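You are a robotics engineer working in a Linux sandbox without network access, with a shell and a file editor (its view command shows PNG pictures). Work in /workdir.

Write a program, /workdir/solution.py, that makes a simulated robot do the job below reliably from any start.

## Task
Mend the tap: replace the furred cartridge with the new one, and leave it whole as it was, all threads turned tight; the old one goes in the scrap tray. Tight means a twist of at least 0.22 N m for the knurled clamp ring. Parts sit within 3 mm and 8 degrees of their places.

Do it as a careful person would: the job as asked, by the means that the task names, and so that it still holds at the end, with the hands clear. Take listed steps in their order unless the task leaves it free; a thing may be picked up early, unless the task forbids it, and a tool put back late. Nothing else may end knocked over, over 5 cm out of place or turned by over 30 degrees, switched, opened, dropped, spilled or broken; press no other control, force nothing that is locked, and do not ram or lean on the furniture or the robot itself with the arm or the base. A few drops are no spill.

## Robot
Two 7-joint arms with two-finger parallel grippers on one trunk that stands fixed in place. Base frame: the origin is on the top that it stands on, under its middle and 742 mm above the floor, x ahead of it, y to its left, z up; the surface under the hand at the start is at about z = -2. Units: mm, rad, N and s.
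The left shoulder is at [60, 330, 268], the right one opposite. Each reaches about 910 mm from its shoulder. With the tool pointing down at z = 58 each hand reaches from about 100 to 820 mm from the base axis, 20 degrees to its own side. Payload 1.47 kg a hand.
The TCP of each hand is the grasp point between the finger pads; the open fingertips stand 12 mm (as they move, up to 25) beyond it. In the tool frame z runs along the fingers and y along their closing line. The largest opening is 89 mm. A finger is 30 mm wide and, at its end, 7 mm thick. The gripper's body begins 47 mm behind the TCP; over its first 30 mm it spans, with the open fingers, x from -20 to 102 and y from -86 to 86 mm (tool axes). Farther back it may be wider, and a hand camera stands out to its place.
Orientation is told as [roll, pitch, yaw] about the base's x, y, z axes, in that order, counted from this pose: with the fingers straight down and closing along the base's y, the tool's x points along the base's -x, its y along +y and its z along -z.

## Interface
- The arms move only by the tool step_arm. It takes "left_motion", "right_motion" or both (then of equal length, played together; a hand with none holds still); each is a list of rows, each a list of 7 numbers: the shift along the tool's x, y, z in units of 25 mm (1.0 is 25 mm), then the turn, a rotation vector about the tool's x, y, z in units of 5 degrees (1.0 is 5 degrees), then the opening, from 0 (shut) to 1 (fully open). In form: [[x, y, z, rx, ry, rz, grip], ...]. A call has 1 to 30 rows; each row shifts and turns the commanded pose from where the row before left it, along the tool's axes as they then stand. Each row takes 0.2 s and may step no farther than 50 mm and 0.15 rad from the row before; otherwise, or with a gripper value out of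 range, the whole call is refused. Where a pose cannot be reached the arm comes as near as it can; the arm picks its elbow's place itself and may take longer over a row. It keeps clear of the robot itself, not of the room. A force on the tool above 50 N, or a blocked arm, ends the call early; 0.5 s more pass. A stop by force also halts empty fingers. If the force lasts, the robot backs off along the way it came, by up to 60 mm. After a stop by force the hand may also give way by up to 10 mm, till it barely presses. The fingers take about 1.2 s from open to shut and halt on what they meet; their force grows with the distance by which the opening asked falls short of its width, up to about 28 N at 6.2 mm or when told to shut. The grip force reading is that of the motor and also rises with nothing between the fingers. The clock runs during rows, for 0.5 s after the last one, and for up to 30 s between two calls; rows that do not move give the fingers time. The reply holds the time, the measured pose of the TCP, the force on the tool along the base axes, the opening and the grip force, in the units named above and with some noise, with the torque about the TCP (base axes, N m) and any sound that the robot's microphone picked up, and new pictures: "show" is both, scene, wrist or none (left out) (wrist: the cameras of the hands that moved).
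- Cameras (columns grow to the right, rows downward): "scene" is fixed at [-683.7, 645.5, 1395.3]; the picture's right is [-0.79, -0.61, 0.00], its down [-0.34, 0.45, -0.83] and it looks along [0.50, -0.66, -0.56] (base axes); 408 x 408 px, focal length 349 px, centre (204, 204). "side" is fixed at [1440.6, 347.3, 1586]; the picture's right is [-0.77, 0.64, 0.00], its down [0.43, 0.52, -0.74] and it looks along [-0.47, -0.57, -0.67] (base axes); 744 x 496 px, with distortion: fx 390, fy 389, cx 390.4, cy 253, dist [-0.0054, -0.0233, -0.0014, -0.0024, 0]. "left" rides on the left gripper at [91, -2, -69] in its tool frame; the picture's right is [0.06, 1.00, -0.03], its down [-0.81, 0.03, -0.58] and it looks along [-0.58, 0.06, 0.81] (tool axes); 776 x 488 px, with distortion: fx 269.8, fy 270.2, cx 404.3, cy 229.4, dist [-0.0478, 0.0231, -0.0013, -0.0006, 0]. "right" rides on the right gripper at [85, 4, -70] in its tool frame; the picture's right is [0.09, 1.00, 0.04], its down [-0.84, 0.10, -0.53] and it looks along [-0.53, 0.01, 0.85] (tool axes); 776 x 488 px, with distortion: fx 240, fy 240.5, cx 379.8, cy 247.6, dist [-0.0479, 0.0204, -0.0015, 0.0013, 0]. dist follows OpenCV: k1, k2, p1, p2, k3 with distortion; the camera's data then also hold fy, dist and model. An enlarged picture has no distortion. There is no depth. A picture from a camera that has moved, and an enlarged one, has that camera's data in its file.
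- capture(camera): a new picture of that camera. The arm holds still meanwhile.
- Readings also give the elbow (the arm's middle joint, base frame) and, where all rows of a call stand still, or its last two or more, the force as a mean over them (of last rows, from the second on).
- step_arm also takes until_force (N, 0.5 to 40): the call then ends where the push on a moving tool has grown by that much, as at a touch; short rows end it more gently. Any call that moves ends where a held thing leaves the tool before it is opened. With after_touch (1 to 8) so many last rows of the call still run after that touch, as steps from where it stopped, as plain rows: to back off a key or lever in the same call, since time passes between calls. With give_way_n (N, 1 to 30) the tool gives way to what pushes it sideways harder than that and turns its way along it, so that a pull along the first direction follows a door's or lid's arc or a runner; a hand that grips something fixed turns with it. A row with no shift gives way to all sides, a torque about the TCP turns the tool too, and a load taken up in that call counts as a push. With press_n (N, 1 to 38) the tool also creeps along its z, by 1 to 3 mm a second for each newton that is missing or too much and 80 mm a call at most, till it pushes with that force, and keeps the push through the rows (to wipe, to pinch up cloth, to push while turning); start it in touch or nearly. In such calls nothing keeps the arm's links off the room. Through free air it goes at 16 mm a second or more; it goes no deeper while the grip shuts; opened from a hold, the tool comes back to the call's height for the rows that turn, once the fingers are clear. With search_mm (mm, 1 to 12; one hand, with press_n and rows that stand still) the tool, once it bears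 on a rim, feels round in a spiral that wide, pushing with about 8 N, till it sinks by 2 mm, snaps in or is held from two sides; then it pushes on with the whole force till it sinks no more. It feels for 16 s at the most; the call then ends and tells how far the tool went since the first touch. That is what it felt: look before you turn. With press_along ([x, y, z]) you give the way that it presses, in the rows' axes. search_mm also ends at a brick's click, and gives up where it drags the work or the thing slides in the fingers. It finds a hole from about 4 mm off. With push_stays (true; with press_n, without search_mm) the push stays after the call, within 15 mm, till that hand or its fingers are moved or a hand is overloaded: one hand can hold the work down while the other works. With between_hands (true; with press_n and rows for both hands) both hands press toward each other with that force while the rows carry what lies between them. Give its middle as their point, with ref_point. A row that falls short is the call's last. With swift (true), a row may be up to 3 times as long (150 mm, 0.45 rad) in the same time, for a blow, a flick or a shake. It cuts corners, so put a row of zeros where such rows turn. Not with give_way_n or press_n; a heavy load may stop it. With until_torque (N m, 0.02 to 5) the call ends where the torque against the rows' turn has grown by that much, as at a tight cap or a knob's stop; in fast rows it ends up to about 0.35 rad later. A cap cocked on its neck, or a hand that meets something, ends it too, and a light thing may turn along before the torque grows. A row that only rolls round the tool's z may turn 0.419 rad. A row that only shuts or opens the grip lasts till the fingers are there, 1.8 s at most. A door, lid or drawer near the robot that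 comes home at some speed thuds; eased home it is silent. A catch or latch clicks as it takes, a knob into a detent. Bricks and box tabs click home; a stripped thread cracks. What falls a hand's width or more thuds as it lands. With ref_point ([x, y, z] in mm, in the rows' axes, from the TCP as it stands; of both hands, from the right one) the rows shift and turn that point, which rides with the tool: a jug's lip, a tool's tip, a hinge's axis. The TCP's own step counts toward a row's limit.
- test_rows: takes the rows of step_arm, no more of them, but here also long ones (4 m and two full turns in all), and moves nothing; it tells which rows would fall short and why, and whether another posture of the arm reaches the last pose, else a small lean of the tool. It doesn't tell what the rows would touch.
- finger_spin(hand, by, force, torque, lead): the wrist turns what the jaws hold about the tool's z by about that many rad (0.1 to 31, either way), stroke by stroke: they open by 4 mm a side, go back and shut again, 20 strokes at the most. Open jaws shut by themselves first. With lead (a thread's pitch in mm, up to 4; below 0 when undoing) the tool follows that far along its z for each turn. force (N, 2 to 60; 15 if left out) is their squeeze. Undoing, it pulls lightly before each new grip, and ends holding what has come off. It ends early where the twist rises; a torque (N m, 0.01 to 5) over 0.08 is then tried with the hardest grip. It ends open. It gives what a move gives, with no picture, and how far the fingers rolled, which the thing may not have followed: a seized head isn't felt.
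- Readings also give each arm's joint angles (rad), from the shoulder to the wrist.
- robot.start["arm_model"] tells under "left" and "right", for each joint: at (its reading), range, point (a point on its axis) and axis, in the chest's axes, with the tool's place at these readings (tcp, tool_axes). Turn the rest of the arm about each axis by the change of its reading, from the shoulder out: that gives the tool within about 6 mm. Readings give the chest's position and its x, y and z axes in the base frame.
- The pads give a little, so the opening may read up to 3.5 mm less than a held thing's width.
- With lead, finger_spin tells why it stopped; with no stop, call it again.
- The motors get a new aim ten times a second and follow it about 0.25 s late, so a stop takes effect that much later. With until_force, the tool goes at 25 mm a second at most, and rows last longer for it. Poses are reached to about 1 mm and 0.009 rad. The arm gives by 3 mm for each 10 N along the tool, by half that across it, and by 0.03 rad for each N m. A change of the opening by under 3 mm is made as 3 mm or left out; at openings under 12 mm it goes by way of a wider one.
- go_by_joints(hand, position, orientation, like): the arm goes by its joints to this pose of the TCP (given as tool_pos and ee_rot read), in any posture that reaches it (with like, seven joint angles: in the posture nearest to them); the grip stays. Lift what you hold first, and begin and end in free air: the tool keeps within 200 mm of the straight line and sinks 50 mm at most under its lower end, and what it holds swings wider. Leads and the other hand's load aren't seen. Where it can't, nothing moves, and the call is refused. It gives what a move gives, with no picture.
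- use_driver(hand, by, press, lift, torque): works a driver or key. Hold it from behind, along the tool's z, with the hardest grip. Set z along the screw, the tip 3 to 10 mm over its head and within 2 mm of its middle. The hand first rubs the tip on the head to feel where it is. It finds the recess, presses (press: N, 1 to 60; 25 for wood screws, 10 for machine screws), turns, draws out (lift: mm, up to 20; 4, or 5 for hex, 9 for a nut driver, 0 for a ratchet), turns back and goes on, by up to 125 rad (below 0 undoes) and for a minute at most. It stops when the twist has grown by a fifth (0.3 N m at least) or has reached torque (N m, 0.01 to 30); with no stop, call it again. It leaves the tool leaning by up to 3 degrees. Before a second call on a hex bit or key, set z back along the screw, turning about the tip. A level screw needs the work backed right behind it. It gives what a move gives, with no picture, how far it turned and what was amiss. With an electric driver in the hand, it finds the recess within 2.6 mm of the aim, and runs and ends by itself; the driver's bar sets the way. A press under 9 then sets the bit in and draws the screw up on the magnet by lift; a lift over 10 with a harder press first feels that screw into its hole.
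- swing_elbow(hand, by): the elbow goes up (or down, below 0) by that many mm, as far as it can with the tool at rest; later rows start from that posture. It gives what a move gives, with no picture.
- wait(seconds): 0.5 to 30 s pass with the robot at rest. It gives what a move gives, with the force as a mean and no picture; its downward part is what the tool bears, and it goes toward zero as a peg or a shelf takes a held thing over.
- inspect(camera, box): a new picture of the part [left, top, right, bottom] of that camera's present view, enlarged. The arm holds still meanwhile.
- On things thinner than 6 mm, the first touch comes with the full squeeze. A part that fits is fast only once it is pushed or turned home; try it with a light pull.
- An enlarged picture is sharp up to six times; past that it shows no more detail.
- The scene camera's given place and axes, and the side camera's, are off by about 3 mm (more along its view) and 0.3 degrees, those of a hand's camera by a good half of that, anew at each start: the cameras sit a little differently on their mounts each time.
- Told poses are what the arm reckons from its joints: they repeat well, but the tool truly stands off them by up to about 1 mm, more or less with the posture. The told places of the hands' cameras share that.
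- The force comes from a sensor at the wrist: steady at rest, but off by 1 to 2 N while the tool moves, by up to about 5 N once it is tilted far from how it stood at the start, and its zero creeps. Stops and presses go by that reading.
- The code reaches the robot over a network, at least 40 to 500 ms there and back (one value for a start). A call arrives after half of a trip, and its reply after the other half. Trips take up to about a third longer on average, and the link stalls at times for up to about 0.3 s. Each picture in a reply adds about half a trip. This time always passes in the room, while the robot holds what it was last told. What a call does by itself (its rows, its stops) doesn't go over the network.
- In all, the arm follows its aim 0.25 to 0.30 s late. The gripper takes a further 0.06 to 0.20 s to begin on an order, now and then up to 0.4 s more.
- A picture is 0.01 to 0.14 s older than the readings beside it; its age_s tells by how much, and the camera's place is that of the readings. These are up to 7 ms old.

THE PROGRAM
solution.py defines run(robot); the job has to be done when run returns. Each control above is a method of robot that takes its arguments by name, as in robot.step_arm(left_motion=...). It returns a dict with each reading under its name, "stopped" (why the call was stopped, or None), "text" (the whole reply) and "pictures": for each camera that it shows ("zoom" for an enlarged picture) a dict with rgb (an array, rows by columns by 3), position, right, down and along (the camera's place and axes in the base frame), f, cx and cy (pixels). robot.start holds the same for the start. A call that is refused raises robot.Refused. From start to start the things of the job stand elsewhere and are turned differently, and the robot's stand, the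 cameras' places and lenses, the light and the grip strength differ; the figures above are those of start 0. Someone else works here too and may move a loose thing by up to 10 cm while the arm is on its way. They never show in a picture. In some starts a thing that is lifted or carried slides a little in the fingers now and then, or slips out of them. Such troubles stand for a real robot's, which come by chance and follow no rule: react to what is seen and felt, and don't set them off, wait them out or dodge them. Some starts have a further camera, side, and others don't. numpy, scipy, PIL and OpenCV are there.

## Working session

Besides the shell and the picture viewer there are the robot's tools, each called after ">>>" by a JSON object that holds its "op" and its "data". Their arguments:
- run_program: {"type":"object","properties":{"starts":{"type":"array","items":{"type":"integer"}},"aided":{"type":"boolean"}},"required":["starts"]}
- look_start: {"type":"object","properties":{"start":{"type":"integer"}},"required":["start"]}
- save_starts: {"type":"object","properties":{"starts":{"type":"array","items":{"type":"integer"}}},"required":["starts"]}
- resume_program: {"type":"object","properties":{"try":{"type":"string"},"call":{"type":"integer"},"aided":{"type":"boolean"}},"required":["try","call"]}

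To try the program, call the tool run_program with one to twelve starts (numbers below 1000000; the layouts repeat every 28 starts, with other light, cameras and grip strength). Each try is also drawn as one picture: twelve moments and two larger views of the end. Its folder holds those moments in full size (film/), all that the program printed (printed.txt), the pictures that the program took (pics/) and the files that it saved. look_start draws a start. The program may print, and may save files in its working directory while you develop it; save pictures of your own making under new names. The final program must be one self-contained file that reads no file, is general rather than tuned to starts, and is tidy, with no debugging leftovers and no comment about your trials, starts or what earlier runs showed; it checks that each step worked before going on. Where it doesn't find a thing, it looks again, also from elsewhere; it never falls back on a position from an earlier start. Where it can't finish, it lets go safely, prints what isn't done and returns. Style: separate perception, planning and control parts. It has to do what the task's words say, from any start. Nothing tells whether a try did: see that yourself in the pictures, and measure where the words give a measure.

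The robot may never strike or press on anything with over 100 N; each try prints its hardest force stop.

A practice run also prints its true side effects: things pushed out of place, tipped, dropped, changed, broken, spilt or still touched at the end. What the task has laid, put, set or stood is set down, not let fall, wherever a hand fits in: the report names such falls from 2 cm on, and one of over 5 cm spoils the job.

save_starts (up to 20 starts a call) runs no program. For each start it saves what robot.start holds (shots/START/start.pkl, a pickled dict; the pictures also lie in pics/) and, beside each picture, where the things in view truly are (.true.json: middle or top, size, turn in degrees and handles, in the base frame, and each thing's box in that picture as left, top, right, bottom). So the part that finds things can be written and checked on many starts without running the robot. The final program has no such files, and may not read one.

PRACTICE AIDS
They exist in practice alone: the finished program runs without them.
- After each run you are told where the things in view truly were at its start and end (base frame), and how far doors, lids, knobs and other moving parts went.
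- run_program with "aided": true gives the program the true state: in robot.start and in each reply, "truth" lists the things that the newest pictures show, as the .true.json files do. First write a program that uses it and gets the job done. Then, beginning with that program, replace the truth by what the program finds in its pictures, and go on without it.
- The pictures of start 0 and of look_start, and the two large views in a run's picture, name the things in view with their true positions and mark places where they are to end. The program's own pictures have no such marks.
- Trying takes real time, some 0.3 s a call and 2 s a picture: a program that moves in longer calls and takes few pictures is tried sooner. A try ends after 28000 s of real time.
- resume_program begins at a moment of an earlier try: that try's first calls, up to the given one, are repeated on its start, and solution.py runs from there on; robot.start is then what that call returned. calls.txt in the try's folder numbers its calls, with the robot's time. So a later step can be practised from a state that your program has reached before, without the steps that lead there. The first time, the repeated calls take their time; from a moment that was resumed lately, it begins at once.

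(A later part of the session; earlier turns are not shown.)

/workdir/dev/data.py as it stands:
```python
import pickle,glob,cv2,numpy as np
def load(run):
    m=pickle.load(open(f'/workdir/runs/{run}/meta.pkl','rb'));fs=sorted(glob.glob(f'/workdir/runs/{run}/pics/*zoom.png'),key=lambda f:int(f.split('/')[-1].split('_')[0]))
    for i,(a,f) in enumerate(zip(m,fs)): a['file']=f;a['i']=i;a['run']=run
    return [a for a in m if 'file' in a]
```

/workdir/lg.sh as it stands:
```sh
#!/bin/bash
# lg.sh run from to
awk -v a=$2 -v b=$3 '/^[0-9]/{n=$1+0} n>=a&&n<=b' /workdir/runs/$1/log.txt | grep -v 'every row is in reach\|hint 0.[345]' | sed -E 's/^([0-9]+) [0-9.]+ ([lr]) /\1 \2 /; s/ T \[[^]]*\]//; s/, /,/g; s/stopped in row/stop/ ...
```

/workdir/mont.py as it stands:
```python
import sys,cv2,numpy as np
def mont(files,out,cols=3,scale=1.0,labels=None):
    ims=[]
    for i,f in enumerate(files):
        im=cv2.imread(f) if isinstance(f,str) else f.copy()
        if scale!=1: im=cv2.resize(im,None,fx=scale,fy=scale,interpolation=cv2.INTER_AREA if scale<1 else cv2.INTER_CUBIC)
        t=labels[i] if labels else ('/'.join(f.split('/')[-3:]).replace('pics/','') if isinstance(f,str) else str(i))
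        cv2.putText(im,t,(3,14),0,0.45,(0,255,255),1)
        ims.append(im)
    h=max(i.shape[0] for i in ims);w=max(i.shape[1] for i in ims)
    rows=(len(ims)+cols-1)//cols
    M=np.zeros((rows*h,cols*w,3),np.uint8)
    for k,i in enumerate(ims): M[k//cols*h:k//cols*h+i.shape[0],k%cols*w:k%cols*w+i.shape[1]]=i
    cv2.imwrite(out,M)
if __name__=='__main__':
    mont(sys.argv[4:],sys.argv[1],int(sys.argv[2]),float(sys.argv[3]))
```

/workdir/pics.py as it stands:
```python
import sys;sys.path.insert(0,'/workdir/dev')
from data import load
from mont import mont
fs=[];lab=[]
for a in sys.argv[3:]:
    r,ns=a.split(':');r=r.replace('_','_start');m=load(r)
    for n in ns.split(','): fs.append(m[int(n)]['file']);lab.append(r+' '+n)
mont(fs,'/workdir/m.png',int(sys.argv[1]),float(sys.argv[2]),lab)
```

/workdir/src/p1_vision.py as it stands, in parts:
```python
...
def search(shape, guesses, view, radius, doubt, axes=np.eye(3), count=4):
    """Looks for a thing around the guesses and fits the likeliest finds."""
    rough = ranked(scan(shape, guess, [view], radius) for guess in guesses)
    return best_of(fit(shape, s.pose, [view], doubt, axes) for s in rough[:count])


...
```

```bash
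cd /workdir; ./lg.sh 026_start22 240 362 190 | grep -v '^  hint' | head -150
```

```text
241 l 10 [154.1,227.3,101.4] [0.2,-22.6,118.8] F [-0.1,0.2,0.1] w 54.4 0.1 el 517  
242 r wait [330.5,-660.0,430.8] [0.1,-0.3,129.4] F [-0.1,0.1,0.0] w 88.8 0.0 el 565 {'seconds': 0.5} 
243 PIC 35 left pick new cartridge rt 568
244 r wait [330.5,-660.0,430.8] [0.1,-0.3,129.4] F [-0.2,0.2,0.1] w 88.8 0.1 el 565 {'seconds': 0.5} 
245 PIC 36 left pick new cartridge rt 570
# > close_on new cartridge left 0.54 w33 pitch 23
246 l 3 [154.6,227.7,101.4] [-0.1,-23.0,118.9] F [0.4,0.2,-0.1] w 54.4 0.0 el 519  
247 l 13 [155.1,227.5,46.2] [-0.1,-23.0,118.9] F [0.4,0.0,0.3] w 54.4 0.0 el 548 {'until_force': 7} 
248 l 3 [155.2,227.4,46.2] [-0.1,-23.0,118.9] F [0.2,-0.1,0.5] w 33.2 27.3 el 548  
249 l 3 [155.2,227.4,46.2] [-0.1,-23.0,118.9] F [0.3,-0.2,0.5] w 33.2 27.7 el 548  
# < close_on new cartridge 0.68 err [-0.2,0.5,0.9] yaw -0.3 t 0.0/0
250 l 6 [154.9,227.7,65.7] [-0.1,-23.0,118.9] F [0.3,0.5,-0.6] w 33.2 27.9 el 537  
# > park new cartridge
252 l 16 [155.5,226.3,81.2] [0.0,-3.0,119.0] F [0.1,0.1,-0.2] w 33.2 27.5 el 162  left hand out of reach,approached as far as the arm can: row 5 (row 5: joint 2,4 at its end (1 is at the sho
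# ! park new cartridge 0.68
# ! fetch new cartridge 0.68
# PRINT Trying again: the arm fell short
# > let_go new cartridge
253 l 3 [155.8,226.6,80.8] [0.0,-3.0,119.1] F [0.2,-0.3,0.1] w 54.8 0.1 el 163  
254 l 3 [155.3,227.5,131.3] [0.0,-2.8,119.0] F [0.2,0.1,-0.2] w 54.8 0.1 el 232  
255 l 22 [332.5,659.3,427.7] [0.0,-0.2,-129.5] F [0.1,0.1,-0.3] w 88.8 0.1 el 383  
# > fetch new cartridge
# > hunt new cartridge
257 l 23 [203.4,175.8,302.7] [0.0,-0.1,132.7] F [0.0,0.1,0.1] w 88.8 0.1 el 345  
258 PIC 37 left hunt new cartridge rt 591
#   hint 0.75 err [-5.5,7.2,-13.3] yaw 76.6 t 131.1/134
260 l 5 [247.1,234.3,303.7] [-0.1,0.0,153.1] F [0.2,-0.2,-0.3] w 88.8 0.2 el 322  
261 PIC 38 left see_fallen new cartridge rt 611
263 l 6 [353.3,180.5,303.5] [0.0,0.1,153.0] F [0.2,0.1,-0.1] w 88.8 0.0 el 348  
264 PIC 39 left see_fallen new cartridge rt 614
# < see_fallen new cartridge 0.49 err [-4.0,1.5,-5.2] yaw 89.1 t 133.7/134
# PRINT found new cartridge tilt 134 z 44
# > pick new cartridge left 2.88 w33 pitch 169
265 test left hand would fall short: row 6 (row 6: the arm would meet the robot's body; short by 164.0 mm and 0.0 rad; no clear posture reaches the last pose from here; 
# ! pick new cartridge 0.49
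# ! fetch new cartridge 0.49
# PRINT Trying again: the arm does not reach a pose
# > let_go 
266 l 3 [353.4,180.5,303.5] [0.0,0.0,153.0] F [0.0,0.0,0.0] w 88.8 0.0 el 348  
267 l 3 [352.6,180.3,354.1] [0.0,0.1,153.0] F [-0.4,0.2,-0.4] w 88.8 0.0 el 381  
268 l 15 [331.5,659.3,429.9] [-0.3,0.0,-129.4] F [-0.2,-0.2,-0.2] w 88.8 0.0 el 382  
# > fetch new cartridge
270 l 19 [244.1,227.6,304.2] [0.2,0.3,150.9] F [-0.3,-0.2,-0.5] w 88.8 0.1 el 319  
271 PIC 40 left see_loose new cartridge rt 634
# < see_loose new cartridge 0.80 err [-2.9,1.4,-3.9] yaw 92.5 t 134.4/134
# > pick new cartridge left 3.87 w33 pitch 157
273 l 14 [137.5,256.3,316.1] [-15.5,-20.6,113.4] F [0.1,0.4,0.0] w 54.8 0.1 el 405  
274 l 30 [138.6,258.2,167.3] [-15.5,-20.6,113.4] F [0.2,0.4,0.2] w 54.8 0.1 el 441 {'until_force': 5.0} 
275 l 15 [138.5,259.6,114.7] [-15.5,-20.6,113.4] F [0.2,0.5,0.1] w 54.8 0.1 el 454 {'until_force': 5.0} left hand out of reach,approached as far as the arm can: row 12 (row 12: the arm would
# ! pick new cartridge 0.80
# ! fetch new cartridge 0.80
# PRINT Trying again: the arm fell short
# > let_go 
276 l 3 [138.5,259.6,114.7] [-15.5,-20.6,113.4] F [0.1,0.4,0.1] w 76.8 0.1 el 454  
277 l 3 [126.7,255.7,163.5] [-15.5,-20.5,113.3] F [0.1,0.3,-0.2] w 76.8 0.0 el 439  
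278 l 22 [328.5,659.7,430.3] [-0.4,0.1,-129.1] F [-0.4,-0.4,-0.3] w 88.8 0.0 el 544  
# > fetch new cartridge
280 l 19 [244.4,228.7,303.7] [0.2,0.2,151.2] F [-0.2,-0.1,-0.2] w 88.8 0.0 el 468  
281 PIC 41 left see_loose new cartridge rt 653
# < see_loose new cartridge 0.80 err [-2.6,1.2,-3.9] yaw 93.1 t 134.4/134
# > pick new cartridge left 3.84 w33 pitch 157
283 l 14 [139.0,255.8,315.7] [-15.3,-20.7,113.2] F [0.3,0.3,0.2] w 54.8 0.0 el 464  
284 l 30 [139.6,257.6,166.9] [-15.3,-20.7,113.2] F [0.2,0.5,0.4] w 54.8 0.0 el 447 {'until_force': 5.0} 
285 l 15 [139.4,258.4,114.1] [-15.3,-20.7,113.2] F [0.3,0.6,0.2] w 54.8 0.1 el 460 {'until_force': 5.0} left hand out of reach,approached as far as the arm can: row 12 (row 12: the arm would
# ! pick new cartridge 0.80
# ! fetch new cartridge 0.80
# PRINT Trying again: the arm fell short
# > let_go 
286 l 3 [139.3,258.5,114.1] [-15.3,-20.7,113.2] F [0.2,0.5,0.3] w 76.8 0.1 el 460  
287 l 3 [127.6,255.1,162.7] [-15.3,-20.6,113.1] F [0.4,0.1,-0.2] w 76.8 0.1 el 446  
288 l 22 [329.5,660.3,429.9] [-0.2,-0.2,-129.2] F [0.0,-0.5,-0.6] w 88.8 0.1 el 527  
# > fetch new cartridge
290 l 19 [244.7,228.9,302.0] [-0.2,0.2,151.2] F [0.1,-0.2,-0.1] w 88.8 0.1 el 460  
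291 PIC 42 left see_loose new cartridge rt 671
# < see_loose new cartridge 0.79 err [-2.9,1.4,-3.9] yaw 93.7 t 134.4/134
# > pick new cartridge left 3.86 w33 pitch 157
293 l 14 [139.7,256.9,315.5] [-14.5,-21.0,112.4] F [0.1,0.5,0.2] w 54.8 0.0 el 465  
294 l 30 [139.1,255.8,165.3] [-14.5,-21.1,112.4] F [0.1,0.4,0.1] w 54.8 0.0 el 451 {'until_force': 5.0} 
295 l 15 [139.2,255.2,101.0] [-14.5,-21.0,112.4] F [0.3,0.3,0.2] w 54.8 0.0 el 475 {'until_force': 5.0} 
296 r wait [330.6,-659.9,430.8] [0.1,-0.3,129.4] F [-0.1,0.1,0.1] w 88.8 0.1 el 565 {'seconds': 0.5} 
297 PIC 43 left pick new cartridge rt 682
298 r wait [330.6,-659.9,430.8] [0.1,-0.3,129.4] F [-0.1,0.1,0.1] w 88.8 0.1 el 565 {'seconds': 0.5} 
299 PIC 44 left pick new cartridge rt 683
# > close_on new cartridge left 3.86 w33 pitch 157
300 l 3 [139.7,256.1,101.0] [-14.4,-21.0,112.4] F [0.2,0.5,0.1] w 54.8 0.1 el 474  left hand out of reach,approached as far as the arm can: row 1 (row 1: the arm would meet the robot's body;
# ! close_on new cartridge 0.87
# ! pick new cartridge 0.87
# ! fetch new cartridge 0.87
# PRINT Trying again: the arm fell short
# > let_go 
301 l 3 [139.7,256.1,101.0] [-14.5,-21.0,112.4] F [0.4,0.4,0.1] w 76.8 0.1 el 474  
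302 l 3 [128.0,252.7,149.8] [-14.5,-20.9,112.3] F [0.3,0.0,-0.3] w 76.8 0.1 el 453  
303 l 23 [329.9,661.8,428.9] [0.1,-0.3,-129.1] F [-0.2,0.1,-0.4] w 88.8 0.0 el 560  
# > fetch new cartridge
305 l 19 [243.9,228.5,301.6] [-0.2,-0.3,151.1] F [0.1,-0.1,0.1] w 88.8 0.1 el 477  
306 PIC 45 left see_loose new cartridge rt 692
# < see_loose new cartridge 0.80 err [-2.5,1.6,-3.8] yaw 93.4 t 134.4/134
# > pick new cartridge left 3.86 w33 pitch 157
308 l 14 [139.1,256.5,315.3] [-15.3,-20.6,113.0] F [0.2,0.6,0.1] w 54.8 0.1 el 456  
309 l 30 [138.8,258.1,166.0] [-15.3,-20.6,112.9] F [0.2,0.5,0.2] w 54.8 0.1 el 437 {'until_force': 5.0} 
310 l 15 [139.3,258.6,114.0] [-15.3,-20.6,112.9] F [0.2,0.6,-0.2] w 54.8 0.1 el 452 {'until_force': 5.0} left hand out of reach,approached as far as the arm can: row 12 (row 12: the arm woul
# ! pick new cartridge 0.80
# ! fetch new cartridge 0.80
# PRINT Trying again: the arm fell short
# > let_go 
311 l 3 [139.3,258.5,113.9] [-15.2,-20.6,112.9] F [0.3,0.6,-0.2] w 76.8 0.0 el 452  
312 l 3 [127.5,254.4,162.5] [-15.2,-20.5,112.9] F [0.3,0.3,-0.3] w 76.8 0.1 el 436  
313 l 22 [330.4,661.3,429.0] [-0.1,-0.3,-129.2] F [0.0,-0.4,-0.5] w 88.8 0.0 el 526  
# > fetch new cartridge
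315 l 19 [244.3,229.6,301.8] [-0.2,-0.1,151.3] F [0.0,0.0,-0.3] w 88.8 0.1 el 458  
316 PIC 46 left see_loose new cartridge rt 709
# < see_loose new cartridge 0.80 err [-3.0,1.4,-3.7] yaw 93.6 t 134.4/134
# > pick new cartridge left 3.85 w33 pitch 169
318 l 18 [140.8,253.1,309.5] [-16.2,-31.2,116.1] F [0.3,0.5,0.0] w 54.8 0.1 el 503  
319 l 30 [140.2,252.0,162.0] [-16.2,-31.4,116.1] F [0.4,1.0,0.3] w 54.8 0.0 el 514 {'until_force': 5.0} 
320 l 14 [140.1,251.7,103.0] [-16.2,-31.4,116.1] F [0.4,0.5,0.3] w 54.8 0.1 el 535 {'until_force': 5.0} 
321 r wait [330.5,-659.9,430.8] [0.1,-0.3,129.4] F [-0.1,0.3,-0.1] w 88.8 0.0 el 565 {'seconds': 0.5} 
322 PIC 47 left pick new cartridge rt 720
323 r wait [330.5,-659.9,430.8] [0.1,-0.3,129.4] F [-0.1,0.1,0.0] w 88.8 0.1 el 565 {'seconds': 0.5} 
324 PIC 48 left pick new cartridge rt 722
# > close_on new cartridge left 3.85 w33 pitch 169
325 l 3 [140.0,252.9,103.4] [-18.9,-30.5,120.2] F [0.3,0.5,0.1] w 54.8 0.2 el 537  
326 l 13 [154.0,258.9,51.5] [-18.8,-30.5,120.2] F [0.7,0.4,0.1] w 54.8 0.1 el 558 {'until_force': 7} 
327 l 3 [154.0,258.8,51.5] [-18.8,-30.5,120.2] F [0.4,0.3,0.3] w 33.2 27.6 el 558  
328 l 3 [154.0,258.8,51.5] [-18.8,-30.5,120.2] F [0.4,0.4,0.2] w 33.2 28.3 el 558  
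# < close_on new cartridge 0.85 err [-1.5,2.4,-1.0] yaw 90.1 t 134.5/134
329 l 6 [154.3,258.7,70.8] [-18.8,-30.5,120.1] F [0.3,0.4,-0.7] w 33.2 28.1 el 550  
# > hand_over new cartridge
331 l 30 [251.0,165.4,112.4] [-0.4,0.2,170.9] F [-0.2,-0.1,-0.5] w 33.2 28.2 el 530  
332 l 30 [369.7,9.8,369.5] [55.3,-62.7,-143.5] F [-0.1,-0.5,-0.7] w 32.8 27.8 el 513  
333 l 2 [368.9,9.8,387.3] [64.1,-64.8,-151.4] F [-0.3,-0.7,-0.7] w 32.8 28.0 el 505  
334 PIC 49 left see_held new cartridge rt 742
# < see_held new cartridge 0.71 err [-0.2,-2.3,2.4] yaw 137.5 t 90.8/91 hold [  1.5   0.1 -49.9]
336 r 30 [371.2,-232.7,390.2] [-71.2,22.1,-172.2] F [0.5,1.1,-0.2] w 44.8 0.1 el 546  
337 r 5 [371.7,-233.2,380.5] [-91.0,23.6,-179.7] F [0.4,1.2,-0.4] w 44.8 0.0 el 556  
338 r 7 [371.9,-111.5,381.8] [-90.8,23.0,-179.4] F [0.5,1.3,-0.4] w 44.8 0.0 el 552  
# > close_on new cartridge right 1.53 w23 pitch 0
339 r 3 [371.6,-112.0,382.7] [-91.0,23.7,179.9] F [0.4,1.2,-0.6] w 44.8 0.1 el 551  
340 r 12 [371.4,-61.3,383.5] [-90.9,23.7,179.9] F [0.4,1.4,-0.4] w 44.8 0.0 el 553 {'until_force': 7} 
341 r 3 [371.7,-61.6,382.8] [-90.7,23.7,179.9] F [1.2,1.4,-0.5] w 22.8 28.1 el 553  
342 r 3 [371.7,-61.5,382.9] [-90.7,23.7,179.9] F [1.2,1.3,-0.3] w 22.8 27.9 el 553  
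# < close_on new cartridge 0.71 err [-0.2,-2.3,2.4] yaw 137.5 t 90.8/91
343 l 3 [368.7,10.0,387.5] [64.7,-64.8,-152.0] F [-0.4,-0.6,0.1] w 54.4 0.1 el 505  
344 l 3 [364.3,59.0,395.8] [64.7,-64.8,-152.1] F [0.1,-0.8,-0.2] w 54.4 0.1 el 482  
345 l 18 [329.7,659.9,432.6] [0.1,0.0,-129.4] F [-0.2,-0.3,-0.1] w 88.4 0.1 el 514  
# > park new cartridge
347 r 30 [374.2,-63.6,93.6] [-0.1,-0.2,-119.6] F [-0.6,0.3,0.1] w 0.0 20.5 el 559  stop 27 (right hand): the held thing left the tool
# ! park new cartridge 0.71
# ! fetch new cartridge 0.71
# PRINT Trying again: the part left the fingers
```

```bash
cd /workdir; ./lg.sh 026_start16 560 632 190 | grep -v ' hint' | head -120
```

```text
560 r wait [332.9,-659.0,429.9] [-0.1,0.0,129.3] F [-0.4,-0.2,0.2] w 89.0 0.0 el 565 {'seconds': 0.5} 
561 PIC 71 left pick lever rt 1065
# > close_on lever left 0.87 w42 pitch 180
562 l 3 [274.1,136.3,90.1] [-4.3,2.6,141.0] F [-0.1,-0.1,-0.5] w 63.7 0.0 el 554  
563 l 14 [276.3,139.2,33.2] [-4.2,2.4,141.0] F [0.1,0.0,-0.4] w 63.7 0.1 el 565 {'until_force': 7} 
564 l 3 [276.3,139.2,33.3] [-4.2,2.5,141.0] F [-0.3,0.0,0.0] w 39.0 27.8 el 564  
565 l 3 [276.3,139.2,33.3] [-4.2,2.5,141.0] F [-0.2,0.0,-0.1] w 39.0 27.3 el 564  
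# < close_on lever 0.85 err [0.7,-0.6,-0.7] yaw 166.5 t 175.1/175
566 l 6 [276.7,139.8,53.9] [-4.2,2.5,141.0] F [-0.1,-0.1,-1.4] w 39.0 27.6 el 562  
# > hand_over lever
568 l 30 [343.7,53.0,80.1] [0.1,-0.2,121.3] F [-0.2,0.3,-0.4] w 14.7 1.0 el 560   | stop 9 (left hand): the held thing left the tool
# ! hand_over lever 0.85
# ! fetch lever 0.85
# PRINT Trying again: the part left the fingers
# > let_go lever
569 l 3 [344.0,53.0,80.1] [0.1,-0.2,121.3] F [-0.1,0.3,-0.2] w 36.5 0.0 el 560  
570 l 3 [343.9,52.8,130.5] [0.1,-0.1,121.3] F [-0.4,-0.4,-0.6] w 36.5 0.1 el 564  
# > fetch lever
# > hunt lever
572 l 7 [344.3,52.9,305.0] [0.0,0.0,135.7] F [-0.2,-0.2,-0.4] w 88.3 0.0 el 563  
573 PIC 72 left hunt lever rt 1077
575 l 3 [331.7,67.5,304.7] [0.0,0.0,136.2] F [-0.3,0.3,-0.5] w 88.3 0.0 el 560  
576 PIC 73 left see_fallen lever rt 1096
578 l 6 [417.6,-16.5,304.3] [0.0,-0.1,136.1] F [-0.6,0.2,-0.3] w 88.3 0.1 el 556  
579 PIC 74 left see_fallen lever rt 1098
# < see_fallen lever 0.62 err [1.4,-0.9,-0.9] yaw 5.9 t 90.4/90
# PRINT found lever tilt 90 z 19
# > pick lever right 1.67 w6 pitch 90
580 l 20 [330.5,660.8,430.8] [-0.1,-0.1,-129.1] F [-0.1,0.7,-0.6] w 88.3 0.2 el 564  
582 r 30 [414.9,94.1,121.9] [0.2,-0.2,-160.3] F [-0.4,0.3,0.1] w 28.2 0.0 el 516  
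583 r 1 [415.3,93.8,78.9] [0.1,-0.1,-160.3] F [-0.2,-0.5,0.3] w 28.2 0.1 el 504  
584 r wait [415.3,93.9,79.0] [0.1,-0.1,-160.3] F [-0.2,-0.3,0.4] w 28.2 0.0 el 504 {'seconds': 0.5} 
585 PIC 75 right pick lever rt 1110
586 r wait [415.3,93.9,79.0] [0.1,-0.1,-160.3] F [-0.2,-0.4,0.1] w 28.2 0.0 el 504 {'seconds': 0.5} 
587 PIC 76 right pick lever rt 1111
# > close_on lever right 1.67 w6 pitch 90
588 r 4 [416.6,97.9,79.0] [-1.7,-10.1,-160.2] F [-0.3,-0.2,0.2] w 28.2 0.1 el 481  
589 r 14 [416.2,99.1,23.0] [-1.7,-10.0,-160.2] F [-0.4,-0.2,0.3] w 28.2 0.1 el 460 {'until_force': 7} 
590 r 3 [416.2,99.1,22.9] [-1.7,-10.1,-160.3] F [-0.2,-0.1,0.1] w 9.0 27.6 el 460  
# ! close_on lever 0.63
# ! pick lever 0.63
# ! fetch lever 0.63
# PRINT Trying again: the jaws did not get the lever
# > let_go 
591 r 3 [416.1,98.1,22.9] [-1.7,-10.1,-160.2] F [-0.3,-0.4,0.2] w 30.7 0.1 el 460  
592 r 3 [416.8,97.2,72.2] [-1.7,-10.0,-160.3] F [-0.4,-0.3,0.1] w 30.7 0.0 el 480  
# > fetch lever
594 r 13 [346.5,68.0,305.5] [0.1,0.0,-125.7] F [-0.6,-0.5,0.4] w 89.0 0.0 el 558  
595 PIC 77 right see_loose lever rt 1120
# < see_loose lever 0.53 None true [373.0,80.0,11.0] tilt 90
# > hunt lever
597 r 3 [340.5,51.9,305.3] [0.1,0.0,-126.3] F [-0.4,0.0,0.0] w 89.0 0.1 el 561  
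598 PIC 78 right hunt lever rt 1123
600 r 3 [329.0,64.4,305.2] [-0.3,-0.4,-124.3] F [-0.4,-0.2,0.5] w 89.0 0.0 el 560  
601 PIC 79 right see_fallen lever rt 1141
603 r 6 [328.6,184.4,304.4] [0.1,0.0,-124.3] F [-0.6,-0.5,0.2] w 89.0 0.1 el 517  
604 PIC 80 right see_fallen lever rt 1143
# < see_fallen lever 0.58 err [-1.6,3.3,3.1] yaw 7.2 t 89.5/90
# PRINT found lever tilt 89 z 23
# > pick lever right 1.67 w6 pitch 90
606 r 14 [412.7,101.2,84.5] [-0.2,0.3,-159.9] F [-0.3,-0.6,0.3] w 28.5 0.0 el 504  
607 r wait [412.1,100.7,83.7] [-0.2,0.3,-159.8] F [-0.6,-0.3,0.1] w 28.5 0.1 el 504 {'seconds': 0.5} 
608 PIC 81 right pick lever rt 1150
609 r wait [412.1,100.7,83.7] [-0.2,0.3,-159.8] F [-0.6,-0.2,0.2] w 28.5 0.2 el 504 {'seconds': 0.5} 
610 PIC 82 right pick lever rt 1152
# > close_on lever right 1.67 w6 pitch 90
611 r 3 [414.7,102.5,84.2] [-1.0,-5.8,-160.1] F [-0.5,-0.3,0.2] w 28.5 0.1 el 491  
612 r 13 [414.5,103.1,29.7] [-1.0,-5.7,-160.1] F [-0.4,0.1,0.3] w 28.5 0.1 el 470 {'until_force': 7} 
613 r 3 [414.6,103.1,29.7] [-1.0,-5.8,-160.1] F [-0.2,-0.3,0.1] w 9.0 27.9 el 470  
# ! close_on lever 0.70
# ! pick lever 0.70
# ! fetch lever 0.70
# PRINT Trying again: the jaws did not get the lever
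# > let_go 
614 r 3 [414.5,103.1,29.7] [-1.0,-5.8,-160.1] F [-0.3,-0.3,0.3] w 30.7 0.0 el 470  
615 r 3 [414.7,102.1,79.9] [-1.0,-5.8,-160.1] F [-0.7,-0.3,0.4] w 30.7 0.1 el 489  
# > fetch lever
617 r 13 [342.3,75.9,305.4] [0.3,0.3,-125.2] F [-0.4,-0.5,0.3] w 89.0 0.1 el 557  
618 PIC 83 right see_loose lever rt 1160
# < see_loose lever 0.57 err [-1.9,3.5,3.3] yaw 7.9 t 89.7/90
# > pick lever right 1.68 w6 pitch 90
620 r 12 [408.8,103.9,81.2] [0.2,-0.4,-159.2] F [-0.6,-0.2,0.3] w 28.2 0.2 el 501  
621 r wait [408.9,104.1,81.3] [0.2,-0.4,-159.3] F [-0.3,0.2,0.4] w 28.2 0.1 el 501 {'seconds': 0.5} 
622 PIC 84 right pick lever rt 1164
623 r wait [409.0,104.1,81.3] [0.2,-0.4,-159.3] F [-0.2,0.2,0.2] w 28.2 0.1 el 501 {'seconds': 0.5} 
624 PIC 85 right pick lever rt 1165
# > close_on lever right 1.68 w6 pitch 90
625 r 3 [413.4,107.5,81.8] [-1.0,-6.4,-159.2] F [-0.4,0.0,0.3] w 28.2 0.0 el 487  
626 r 3 [413.8,106.5,81.6] [-1.0,-6.4,-159.3] F [-0.3,-0.2,0.1] w 28.2 0.0 el 487  
627 r 3 [413.6,106.3,80.6] [-1.0,-6.4,-159.3] F [-0.6,-0.1,0.2] w 28.2 0.0 el 487  
628 r 3 [413.6,107.2,81.2] [-0.7,-6.2,-159.6] F [-0.4,-0.1,0.2] w 28.2 0.1 el 487  
629 r 13 [413.3,107.3,29.5] [-0.7,-6.2,-159.6] F [-0.4,-0.1,-0.1] w 28.2 0.0 el 466 {'until_force': 7} 
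630 r 3 [413.3,107.3,29.5] [-0.8,-6.2,-159.6] F [-0.3,-0.1,0.0] w 9.0 27.6 el 466  
# ! close_on lever 0.70
# ! pick lever 0.70
# ! fetch lever 0.70
# PRINT Trying again: the jaws did not get the lever
# > let_go 
631 r 3 [413.3,107.3,29.5] [-0.8,-6.2,-159.6] F [-0.4,-0.1,0.1] w 30.7 0.0 el 466  
632 r 3 [412.7,107.0,79.7] [-0.8,-6.1,-159.6] F [-0.1,-0.1,-0.2] w 30.7 0.0 el 486  
# > fetch lever
```

```bash
cd /workdir; ./lg.sh 026_start4 520 600 170 | grep -v ' hint' | awk '!/^[0-9]+ [lr] 3 /|| NR%3==0' | head -90
```

```text
520 r 6 [460.1,-58.6,49.7] [-0.1,-11.3,-20.6] F [-0.3,1.3,0.3] w 54.9 26.7 el 533  
# > park dome
522 r 30 [362.0,39.9,75.2] [-0.1,-5.6,-90.2] F [-0.6,1.8,0.3] w 54.9 27.1 el 531  
523 r 2 [361.9,40.1,90.2] [0.0,-11.2,-90.2] F [-0.4,1.6,0.4] w 54.9 27.2 el 529  
524 r 8 [361.8,39.9,64.3] [-0.1,-11.2,-90.2] F [-0.5,1.8,0.3] w 54.9 27.4 el 522 {'until_force': 5.0} 
# > set_down dome
525 PIC 65 right see_held dome rt 1175
# < see_held dome 0.74 err [-0.4,0.0,0.3] yaw 0.0 t 0.4/0 hold [ 4.4 -0.2 11.7]
526 r 1 [362.4,40.2,50.0] [-0.4,-11.7,-89.6] F [-0.3,1.8,0.4] w 54.9 27.5 el 516  
527 r 19 [362.6,40.2,30.2] [-0.4,-11.6,-89.6] F [-0.6,1.4,1.2] w 54.9 27.3 el 509 {'until_force': 3.5} stop 11 (right hand): ; the commanded pose now lies on the row's li
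529 r 3 [361.9,39.0,80.0] [-0.4,-11.6,-89.6] F [-0.3,1.3,0.7] w 77.3 0.1 el 526  
531 r 13 [361.5,38.1,303.0] [0.5,-0.1,-129.6] F [-0.5,1.6,0.5] w 88.8 0.1 el 562  
532 PIC 66 right see_loose dome rt 1186
# < see_loose dome 0.67 err [0.4,-0.3,-0.7] yaw 0.0 t 0.5/0
# > pick dome right 0.02 w55 pitch 0
534 r 8 [363.0,38.8,73.8] [0.0,0.0,-129.5] F [-0.4,1.9,1.0] w 76.7 0.1 el 537  
535 r wait [362.5,38.2,72.6] [0.0,0.0,-129.5] F [-0.5,1.5,0.6] w 76.7 0.1 el 537 {'seconds': 0.5} 
536 PIC 67 right pick dome rt 1189
537 r wait [362.5,38.2,72.6] [0.0,0.0,-129.5] F [-0.3,1.3,0.7] w 76.7 0.0 el 537 {'seconds': 0.5} 
538 PIC 68 right pick dome rt 1191
# > close_on dome right 0.02 w55 pitch 0
540 r 13 [362.8,36.5,18.7] [0.0,0.0,-129.5] F [-0.5,1.7,0.9] w 76.7 0.1 el 520 {'until_force': 7} 
# < close_on dome 0.69 err [0.5,-0.3,0.5] yaw 0.0 t 0.0/0
543 r 6 [362.8,37.3,38.5] [-0.5,0.0,-129.5] F [-0.5,1.4,0.0] w 55.2 27.5 el 527  
# > enter dome
545 r 21 [335.8,-217.7,256.8] [0.1,0.3,171.4] F [-0.5,1.6,0.3] w 55.2 27.4 el 536  
546 r wait [336.1,-217.3,256.9] [0.0,0.3,171.6] F [-0.5,1.6,0.3] w 55.2 27.4 el 537 {'seconds': 0.5} 
547 PIC 69 right see_held dome rt 1208
# < see_held dome 0.72 err [0.7,-0.2,0.2] yaw 0.0 t 0.3/0 hold [ 0.5 -0.2  0.6]
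548 PIC 70 right see_tap dome rt 1209
# < see_tap dome 0.59 err [0.0,0.0,0.3] yaw -0.1 t 0.2/0 s 1.022
549 r 6 [344.3,-160.1,227.9] [-0.1,0.3,172.1] F [-0.4,1.8,0.5] w 55.2 27.3 el 552  
551 r 20 [345.5,-160.6,175.3] [0.0,-0.3,172.0] F [0.6,1.8,0.9] w 55.2 27.2 el 558 {'until_force': 3.5} stop 20 (right hand): ; the commanded pose now lies on the row's li
# < enter dome 0.59 over seat 1.4 [1.2 0.1 0.5]
# > push_on dome
553 r 3 [346.3,-160.6,175.1] [0.0,-0.1,172.1] F [-2.6,0.6,10.3] w 55.2 27.3 el 558  
556 r 3 [345.5,-161.3,175.4] [0.0,-0.2,172.0] F [0.4,2.8,3.1] w 55.2 27.5 el 558  
559 r 3 [345.2,-161.2,175.2] [0.0,-0.3,172.0] F [-0.6,1.6,0.7] w 77.6 0.1 el 558  
561 PIC 71 right see_tap  rt 1241
# < see_tap  0.50 err [-0.2,-0.3,0.3] yaw -0.3 t 0.2/0 s 1.022
# > press_top dome
562 r 1 [345.7,-161.6,237.9] [-0.1,-0.2,172.0] F [-0.6,1.7,0.8] w 77.6 0.2 el 551  
563 r 3 [345.7,-161.5,237.4] [0.0,-0.3,172.0] F [-0.7,1.8,0.6] w 28.3 0.0 el 552  
564 r 2 [344.5,-160.8,217.9] [0.3,0.1,172.0] F [-0.5,1.7,0.7] w 28.3 0.0 el 553  
566 r 15 [345.3,-160.6,203.6] [-0.1,0.4,172.0] F [-1.0,1.5,1.2] w 28.3 0.0 el 553 {'until_force': 3.0} stop 10 (right hand): ; the commanded pose now lies on the row's li
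569 r 3 [346.2,-160.3,203.1] [-0.2,0.6,172.1] F [-4.7,0.0,13.9] w 29.1 1.3 el 554  
572 r 4 [345.1,-161.6,258.1] [-0.2,0.0,172.0] F [-0.4,1.6,0.6] w 28.3 0.1 el 550  
# ! press_top dome 0.50
# PRINT Trying again: the dome was not felt
# > let_go 
# > draw_off dome
576 r 9 [345.1,-161.3,243.2] [0.2,-0.1,-149.5] F [-0.4,1.6,0.9] w 77.3 0.1 el 551  
577 PIC 72 right see_tap  rt 1268
# < see_tap  0.53 err [-0.2,-0.6,0.3] yaw -0.4 t 0.2/0 s 1.022
# < see_on_tap dome 0.64 err [-0.2,-0.9,0.7] yaw 0.0 t 0.0/0
# > close_on dome right 0.00 w55 pitch 0
578 r 3 [345.9,-160.6,242.2] [0.2,-0.1,-149.5] F [-0.5,1.4,0.6] w 77.3 0.1 el 552  
579 r 16 [346.2,-160.9,174.4] [0.2,-0.1,-149.5] F [-0.3,1.4,0.6] w 77.3 0.1 el 558 {'until_force': 7} 
581 r 3 [346.1,-160.7,174.5] [0.2,-0.1,-149.2] F [-0.5,1.7,1.1] w 55.2 27.4 el 558  
# < close_on dome 0.64 err [-0.2,-0.9,0.7] yaw 0.0 t 0.0/0
# > pull dome
582 r 3 [346.1,-160.7,174.6] [0.2,-0.1,-149.2] F [0.3,2.1,-1.9] w 55.2 27.4 el 558  
585 r 3 [346.1,-160.7,174.6] [0.2,-0.1,-149.1] F [0.0,0.4,-12.8] w 55.2 27.0 el 558  
587 r 11 [346.8,-160.6,231.5] [0.1,-0.1,-149.2] F [-0.4,1.8,0.4] w 55.2 27.7 el 553  
# > park dome
589 r 16 [362.4,38.3,79.3] [0.0,0.4,-90.7] F [-0.3,1.6,0.3] w 55.2 27.1 el 540  
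590 r 8 [362.1,37.3,53.7] [0.0,0.3,-90.8] F [-0.4,1.4,0.5] w 55.2 27.4 el 533 {'until_force': 5.0} 
# > set_down dome
591 PIC 73 right see_held dome rt 1306
# < see_held dome 0.75 err [-0.1,-0.5,0.6] yaw 0.0 t 0.4/0 hold [ 0.1 -0.2  1. ]
592 r 1 [362.8,37.0,39.2] [0.1,-0.3,-90.3] F [-0.4,1.6,0.4] w 55.2 27.0 el 526  
593 r 19 [362.8,37.3,19.2] [0.1,-0.3,-90.3] F [-0.3,1.6,0.9] w 55.2 26.6 el 519 {'until_force': 3.5} stop 10 (right hand): ; the commanded pose now lies on the row's line
595 r 3 [362.6,37.1,69.6] [0.1,-0.3,-90.3] F [-0.1,1.5,0.8] w 77.3 0.0 el 537  
597 r 13 [362.7,36.1,303.3] [0.0,0.2,-129.5] F [-0.3,1.5,0.8] w 88.8 0.1 el 562  
598 PIC 74 right see_loose dome rt 1317
# < see_loose dome 0.68 err [0.3,-0.1,-0.8] yaw 0.0 t 0.6/0
# > fetch dome
```

```bash
cd /workdir; ./lg.sh 026_start9 200 300 170 | grep -v ' hint' | grep -v wait | grep '^#\|until' | head -70; echo; ./lg.sh 026_start15 503 570 170 | grep -v ' hint' | grep -v wait | grep '^#\|until' | head -70
```

```text
# < see_fallen furred cartridge 0.44 err [0.2,-1.9,-5.5] yaw 148.2 t 87.5/90
# PRINT found furred cartridge tilt 87 z 14
# > fetch furred cartridge
# < see_loose furred cartridge 0.54 err [-0.1,-1.8,-6.0] yaw 147.9 t 89.2/90
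# > pick furred cartridge right 1.92 w71 pitch 90
# > close_on furred cartridge right 1.92 w71 pitch 90
212 r 13 [345.8,83.2,24.2] [0.6,2.2,-157.7] F [0.1,-0.6,0.3] w 88.8 0.1 el 508 {'until_force': 7} 
# < close_on furred cartridge 0.65 err [0.0,-1.6,-2.6] yaw 148.1 t 89.5/90
# > park furred cartridge
218 r 8 [375.4,8.1,59.0] [0.0,-0.1,-101.6] F [0.3,-0.6,-0.1] w 71.2 26.9 el 533 {'until_force': 5.0} 
# > set_down furred cartridge
# < see_held furred cartridge 0.66 err [0.7,-0.3,-2.5] yaw 144.0 t 90.9/91 hold [  0.9 -34.6 -52.1]
221 r 19 [375.1,8.3,24.1] [0.8,3.4,-100.8] F [0.3,-0.5,0.5] w 71.2 27.6 el 523 {'until_force': 3.5} stop 11 (right hand): ; the commanded pose now lies on the row's line,
# > hunt furred cartridge
# < see_fallen furred cartridge 0.55 err [0.7,0.2,-0.1] yaw 55.3 t 90.3/90
# PRINT found furred cartridge tilt 90 z 19
# > pick furred cartridge right 1.82 w71 pitch 90
# > close_on furred cartridge right 1.82 w71 pitch 90
240 r 14 [377.1,10.4,24.0] [-0.1,0.3,-100.8] F [0.4,-0.4,0.5] w 88.4 0.0 el 512 {'until_force': 7} 
# < close_on furred cartridge 0.70 err [0.6,-0.8,-1.2] yaw 56.7 t 90.1/90
# > park furred cartridge
246 r 7 [396.6,23.5,58.6] [0.0,-0.4,-78.7] F [0.3,-0.6,-0.1] w 71.2 27.5 el 514 {'until_force': 5.0} 
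# > set_down furred cartridge
# < see_held furred cartridge 0.64 err [0.2,-0.1,-0.7] yaw 56.0 t 90.1/90 hold [ -0.6 -34.7 -51.8]
249 r 19 [396.6,23.5,24.3] [0.0,0.3,-78.7] F [0.1,-0.3,0.7] w 71.2 26.8 el 500 {'until_force': 3.5} stop 11 (right hand): ; the commanded pose now lies on the row's line,
# > hunt furred cartridge
# < see_fallen furred cartridge 0.57 err [0.1,2.0,-1.9] yaw 148.8 t 89.8/90
# PRINT found furred cartridge tilt 90 z 18
# > pick furred cartridge left 1.44 w24 pitch 68
265 l 3 [421.0,40.8,83.6] [-9.8,22.1,7.8] F [-0.5,0.1,-0.2] w 46.8 0.0 el 528 {'until_force': 5.0} 
# > close_on furred cartridge left 1.44 w24 pitch 68
272 l 14 [424.2,32.6,26.7] [-9.8,22.1,7.3] F [-1.0,-0.6,1.6] w 46.8 0.0 el 505 {'until_force': 7} 
# < close_on furred cartridge 0.61 err [3.0,2.3,-5.3] yaw 148.9 t 89.7/90
# > park furred cartridge
279 l 10 [387.7,283.2,94.4] [0.3,-58.6,135.0] F [0.0,-0.5,-0.4] w 24.4 28.5 el 496 {'until_force': 5.0} 
# > set_down furred cartridge
# < see_held furred cartridge 0.72 err [-4.9,2.8,2.3] yaw 93.5 t 8.9/9 hold [ 50.2   0.1 -24.4]
282 l 18 [389.8,284.9,63.7] [2.2,-58.4,132.3] F [-0.3,-0.7,0.2] w 24.4 28.1 el 483 {'until_force': 3.5} stop 9 (left hand): ; the commanded pose now lies on the row's lin
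# > hunt furred cartridge
# < see_fallen furred cartridge 0.59 err [-2.5,-0.0,1.8] yaw -0.1 t 0.6/0
# PRINT found furred cartridge tilt 1 z 3
# > pick furred cartridge left 0.31 w24 pitch 17
# > close_on furred cartridge left 0.31 w24 pitch 17

# < see_fallen lever 0.70 err [0.1,0.5,0.4] yaw 7.5 t 90.0/90
# PRINT found lever tilt 90 z 25
# > pick lever right 2.53 w47 pitch 101
507 r 4 [248.2,-1.3,90.5] [7.9,-10.9,-95.7] F [-0.3,1.0,0.7] w 68.8 0.1 el 560 {'until_force': 5.0} 
# > close_on lever right 2.53 w47 pitch 101
515 r 14 [253.8,-0.4,43.3] [7.5,-11.9,-95.1] F [-0.5,1.0,0.5] w 68.8 0.1 el 548 {'until_force': 7} stop 12 (right hand): ; the commanded pose now lies on the row's line,a
# ! close_on lever 0.79
# ! pick lever 0.79
# ! fetch lever 0.79
# PRINT Trying again: the fingers met something over the lever
# > let_go 
# > fetch lever
# < see_loose lever 0.67 err [-0.1,-0.8,1.1] yaw 7.6 t 89.5/90
# > pick lever left 2.73 w47 pitch 101
524 l 4 [245.6,-2.6,91.3] [7.8,-11.5,-94.9] F [0.0,-0.5,-0.3] w 69.6 0.0 el 561 {'until_force': 5.0} 
# > close_on lever left 2.73 w47 pitch 101
533 l 14 [252.5,-1.0,43.6] [7.8,-11.6,-94.9] F [-0.1,-0.5,-0.5] w 69.6 0.1 el 560 {'until_force': 7} stop 12 (left hand): ; the commanded pose now lies on the row's line,
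# ! close_on lever 0.77
# ! pick lever 0.77
# ! fetch lever 0.77
# PRINT Trying again: the fingers met something over the lever
# > let_go 
# > fetch lever
# < see_loose lever 0.74 err [1.0,0.5,1.7] yaw 7.8 t 90.1/90
# > pick lever right 2.71 w47 pitch 124
543 r 4 [254.4,1.1,89.6] [9.6,-33.3,-98.6] F [-0.5,1.0,0.6] w 68.8 0.1 el 527 {'until_force': 5.0} 
# > close_on lever right 2.71 w47 pitch 124
549 r 14 [263.2,0.9,32.0] [8.4,-33.7,-97.6] F [-0.2,1.1,0.6] w 68.8 0.0 el 505 {'until_force': 7} 
# < close_on lever 0.77 err [1.1,0.2,-0.1] yaw 6.9 t 89.6/90
# > park lever
555 r 7 [337.7,80.3,76.0] [0.2,0.0,157.8] F [-0.5,0.8,-0.6] w 47.6 26.8 el 532 {'until_force': 5.0} 
# > set_down lever
# < see_held lever 0.75 err [1.9,-1.7,-0.5] yaw -0.6 t 123.6/124 hold [ 2.4  0.9 -9.8]
558 r 18 [339.2,81.7,42.8] [-0.3,0.1,156.8] F [-0.5,0.6,0.9] w 47.6 26.7 el 520 {'until_force': 3.5} stop 10 (right hand): ; the commanded pose now lies on the row's line
# > hunt lever
# < see_fallen lever 0.74 err [0.3,-0.4,2.0] yaw -161.4 t 173.6/175
# PRINT found lever tilt 174 z 30
# > pick lever left 0.87 w47 pitch 180
```

```bash
cd /workdir; python3 pics.py 3 0.75 026_16:74,75,81
```

```text
(no output)
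```

View /workdir/m.png

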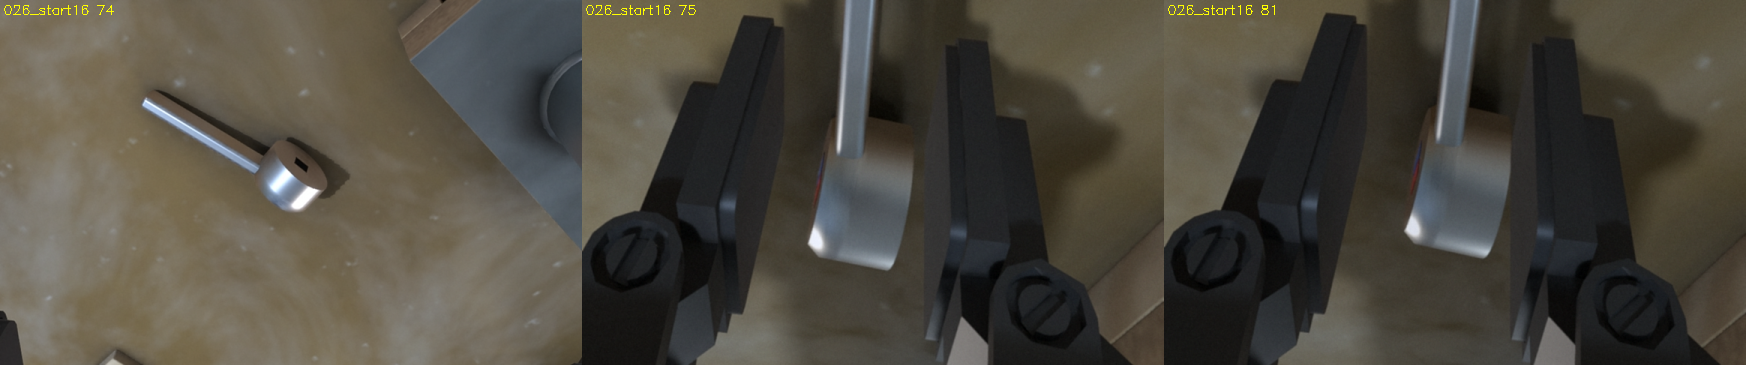

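```bash
cd /workdir; ./lg.sh 026_start4 565 572 230; grep -h "< press_top" runs/026_*/log.txt | awk '{$1="";$2="";print}' | sort | cut -c1-90
```

```text
565 r 3 [344.7,-160.8,217.8] [-0.2,0.4,172.0] F [-0.5,1.6,0.6] w 28.3 0.1 el 553  
566 r 15 [345.3,-160.6,203.6] [-0.1,0.4,172.0] F [-1.0,1.5,1.2] w 28.3 0.0 el 553 {'until_force': 3.0} stop 10 (right hand): ; the commanded pose now lies on the row's line,as far along as the tool got
567 r 3 [345.6,-160.4,203.5] [-0.2,0.5,172.0] F [-1.4,1.3,4.5] w 28.8 0.3 el 553  
568 r 3 [345.8,-160.4,203.4] [-0.2,0.6,172.1] F [-3.2,0.8,10.0] w 28.8 0.6 el 553  
569 r 3 [346.2,-160.3,203.1] [-0.2,0.6,172.1] F [-4.7,0.0,13.9] w 29.1 1.3 el 554  
570 r 3 [346.4,-160.4,202.7] [-0.2,0.5,172.0] F [-3.4,-0.8,16.6] w 31.1 1.8 el 554  
571 r 3 [346.4,-159.5,202.2] [0.0,0.5,172.0] F [-0.3,1.4,0.9] w 29.7 1.1 el 555  heard: snap | stop 3 (right hand): the held thing left the tool
572 r 4 [345.1,-161.6,258.1] [-0.2,0.0,172.0] F [-0.4,1.6,0.6] w 28.3 0.1 el 550  
# ! press_top dome 0.50
# PRINT Trying again: the dome was not felt
# > let_go 
  press_top clamp ring 0.54 gap 0.4
  press_top clamp ring 0.57 gap 0.1
  press_top clamp ring 0.65 gap 0.4
  press_top clamp ring 0.67 gap 0.2
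  press_top clamp ring 0.68 gap -0.4
  press_top clamp ring 0.70 gap 0.1
  press_top clamp ring 0.72 gap 0.2
  press_top clamp ring 0.74 gap 0.2
  press_top dome 0.47 gap -0.1 heard: snap
  press_top dome 0.50 gap -0.1 heard: snap
  press_top dome 0.50 gap -1.7 heard: snap
  press_top dome 0.53 gap -0.2 heard: snap
  press_top dome 0.64 gap -0.0 heard: snap
  press_top dome 0.64 gap -0.3 heard: snap
  press_top dome 0.64 gap -0.5 heard: snap
  press_top dome 0.67 gap -0.5 heard: snap
  press_top lever 0.54 gap 0.6 heard: snap
  press_top lever 0.61 gap -0.3 heard: snap
  press_top lever 0.63 gap -0.2 heard: snap
  press_top lever 0.63 gap 0.0 heard: snap
  press_top lever 0.63 gap 0.0 heard: snap
  press_top lever 0.65 gap 0.2 heard: snap
  press_top lever 0.66 gap 0.0 heard: snap
  press_top lever 0.66 gap 2.0
  press_top lever 0.67 gap -0.6
  press_top lever 0.70 gap -1.9
  press_top lever 0.71 gap -2.3
  press_top lever 0.72 gap -1.5
  press_top lever 0.74 gap 0.9
  press_top lever 0.75 gap -2.4
  press_top lever 0.75 gap 2.9
  press_top new cartridge 0.65 gap 0.4
  press_top new cartridge 0.68 gap 0.3
  press_top new cartridge 0.68 gap 0.4
  press_top new cartridge 0.71 gap 0.1
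  press_top new cartridge 0.72 gap 0.3
  press_top new cartridge 0.73 gap 0.3
  press_top new cartridge 0.75 gap 0.2
  press_top new cartridge 0.75 gap 0.2
```

```bash
cd /workdir; python3 - <<'EOF'
import glob,re
for f in sorted(glob.glob('runs/02[0-9]_*/log.txt')):
    L=open(f).read().split('\n')
    for i,l in enumerate(L):
        if l.startswith('# > press_top dome'):
            j=i+1;o=[]
            while not L[j].startswith('#'):
                m=re.search(r'\[([-\d.]+), ([-\d.]+), ([-\d.]+)\].*F \[([-\d.]+), ([-\d.]+), ([-\d.]+)\].* w ([\d.]+) ([\d.]+)',L[j])
                if m: o.append([float(x) for x in m.groups()])
                j+=1
            w0=o[3][6]
            print(f[5:-8],' '.join('%.0f/%.1f'%(q[5],q[6]-w0) for q in o[4:-1] if q[5]>3),L[j][22:])
EOF
```

```text
020_start0 4/0.0 10/0.0 13/0.9 stopped in row 3 (right hand): the held thing left the tool; the commanded pose is now the measured one
020_start0 4/0.0 11/0.6 14/0.6 19/-0.7 23/-0.4 25/-0.4 stopped in row 3 (right hand): the held thing left the tool; the commanded pose is now the measured one
020_start0 5/0.0 10/0.3 14/0.3 18/0.7 23/1.3 27/-2.4 stopped in row 3 (right hand): the held thing left the tool; the commanded pose is now the measured one
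020_start0 4/0.0 10/0.6 15/-0.7 19/-2.7 22/-2.3 28/-1.9 stopped in row 3 (right hand): the held thing left the tool; the commanded pose is now the measured one
020_start0 4/0.0 10/0.0 14/0.4 20/1.0 19/9.7 stopped in row 3 (right hand): the held thing left the tool; the commanded pose is now the measured one
020_start0 4/0.0 10/0.0 14/0.6 21/-3.1 23/-3.9 ed in row 3 (right hand): the held thing left the tool; the commanded pose is now the measured one. Not done: fit the dome; fit the lever.
020_start22 4/0.0 9/0.4 13/0.8 16/0.8 21/1.2  -0.5 heard: snap
020_start5 4/0.6 9/0.6 14/0.9 16/0.9  0.0 heard: snap
022_start0 4/0.0 10/0.3 14/0.7 20/1.3 21/2.4 8 gap -0.7 heard: snap
022_start10 3/0.5 9/0.5 13/0.5 18/-3.6 24/-2.6 3/-5.5 5 gap -0.2 heard: snap
022_start11 4/0.3 10/0.3 14/-6.0 2 gap -0.1 heard: snap
023_start15 9/0.0 12/0.4 16/-2.0 20/-2.8 25/-2.4 27/-2.4 4 gap -0.2 heard: snap
023_start17 4/0.0 10/0.0 14/0.3 19/0.7 21/0.7 24/3.1 7 gap -0.4 heard: snap
023_start19 4/0.3 10/0.3 14/0.7 20/1.1 23/1.4 25/-2.6 3 gap 0.2 heard: snap
023_start20 4/0.0 10/0.4 13/0.4 19/-2.5 22/-2.5 27/-2.1 4 gap -0.3 heard: snap
023_start21 4/0.0 9/0.0 14/0.3 17/0.8 23/1.2 27/-1.2 7 gap -0.2 heard: snap
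023_start23 7/0.4 11/0.4 14/0.8 17/-3.8 9 gap -0.2 heard: snap
023_start24 4/0.0 10/0.3 14/0.7 15/2.9 23/-2.9 27/-2.5 30/-2.5 9 gap 0.1 heard: snap
023_start25 3/0.0 9/0.0 14/0.4 17/0.8 21/1.2 1 gap -0.7 heard: snap
023_start26 3/0.0 8/0.6 12/0.6 18/1.0 22/-3.3 2 gap -0.4 heard: snap
025_start10 4/0.0 9/0.2 13/0.2 20/0.7 23/-0.5 28/0.0 31/0.2 7 gap -0.5 heard: snap
025_start12 4/0.0 10/0.0 14/0.3 18/0.6 25/-2.4 29/-2.9 32/-2.9 0 gap -0.1 heard: snap
025_start16 7/0.0 11/0.0 16/0.6 19/0.6 22/0.9 23/1.9 4 gap -1.0 heard: snap
025_start25 3/0.0 9/0.4 13/0.0 16/0.0 22/0.4 6 gap -0.6 heard: snap
025_start27 4/0.0 10/0.4 14/0.4 19/0.9 23/-2.8 2 gap -0.2 heard: snap
025_start3 9/0.0 12/0.5 18/0.7 20/0.7 25/-2.8 1 gap -0.0 heard: snap
025_start4 4/0.0 10/0.5 14/0.8 17/0.8 22/-3.9 0 gap -0.1 heard: snap
025_start8 3/0.0 8/0.7 12/1.0 15/0.7 1 gap -0.6 heard: snap
026_start12 4/0.0 10/0.0 12/0.0 18/0.9 20/-4.1 25/-3.2 28/-3.2 32/-2.7 7 gap -0.5 heard: snap
026_start15 3/0.0 8/0.0 12/0.4 17/0.8 20/1.2 23/6.4 28/-1.2 3 gap -0.2 heard: snap
026_start16 7/0.0 11/0.7 16/1.0 19/1.3 22/1.3 27/-1.3 0 gap -0.1 heard: snap
026_start2 3/0.0 8/0.0 12/0.4 15/0.4 20/0.8 4 gap -0.0 heard: snap
026_start22 4/0.0 9/0.4 12/-0.4 16/0.0 21/0.4 4 gap -0.5 heard: snap
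026_start26 4/0.0 9/0.0 12/0.6 16/1.0 22/-4.7 4 gap -0.3 heard: snap
026_start4 4/0.5 10/0.5 14/0.8 17/2.8 0
026_start4 4/0.0 10/0.3 14/0.9 18/2.3 16/10.7 0 gap -1.7 heard: snap
026_start9 3/0.0 8/0.4 13/0.8 16/0.8 22/-1.6 7 gap -0.1 heard: snap
```

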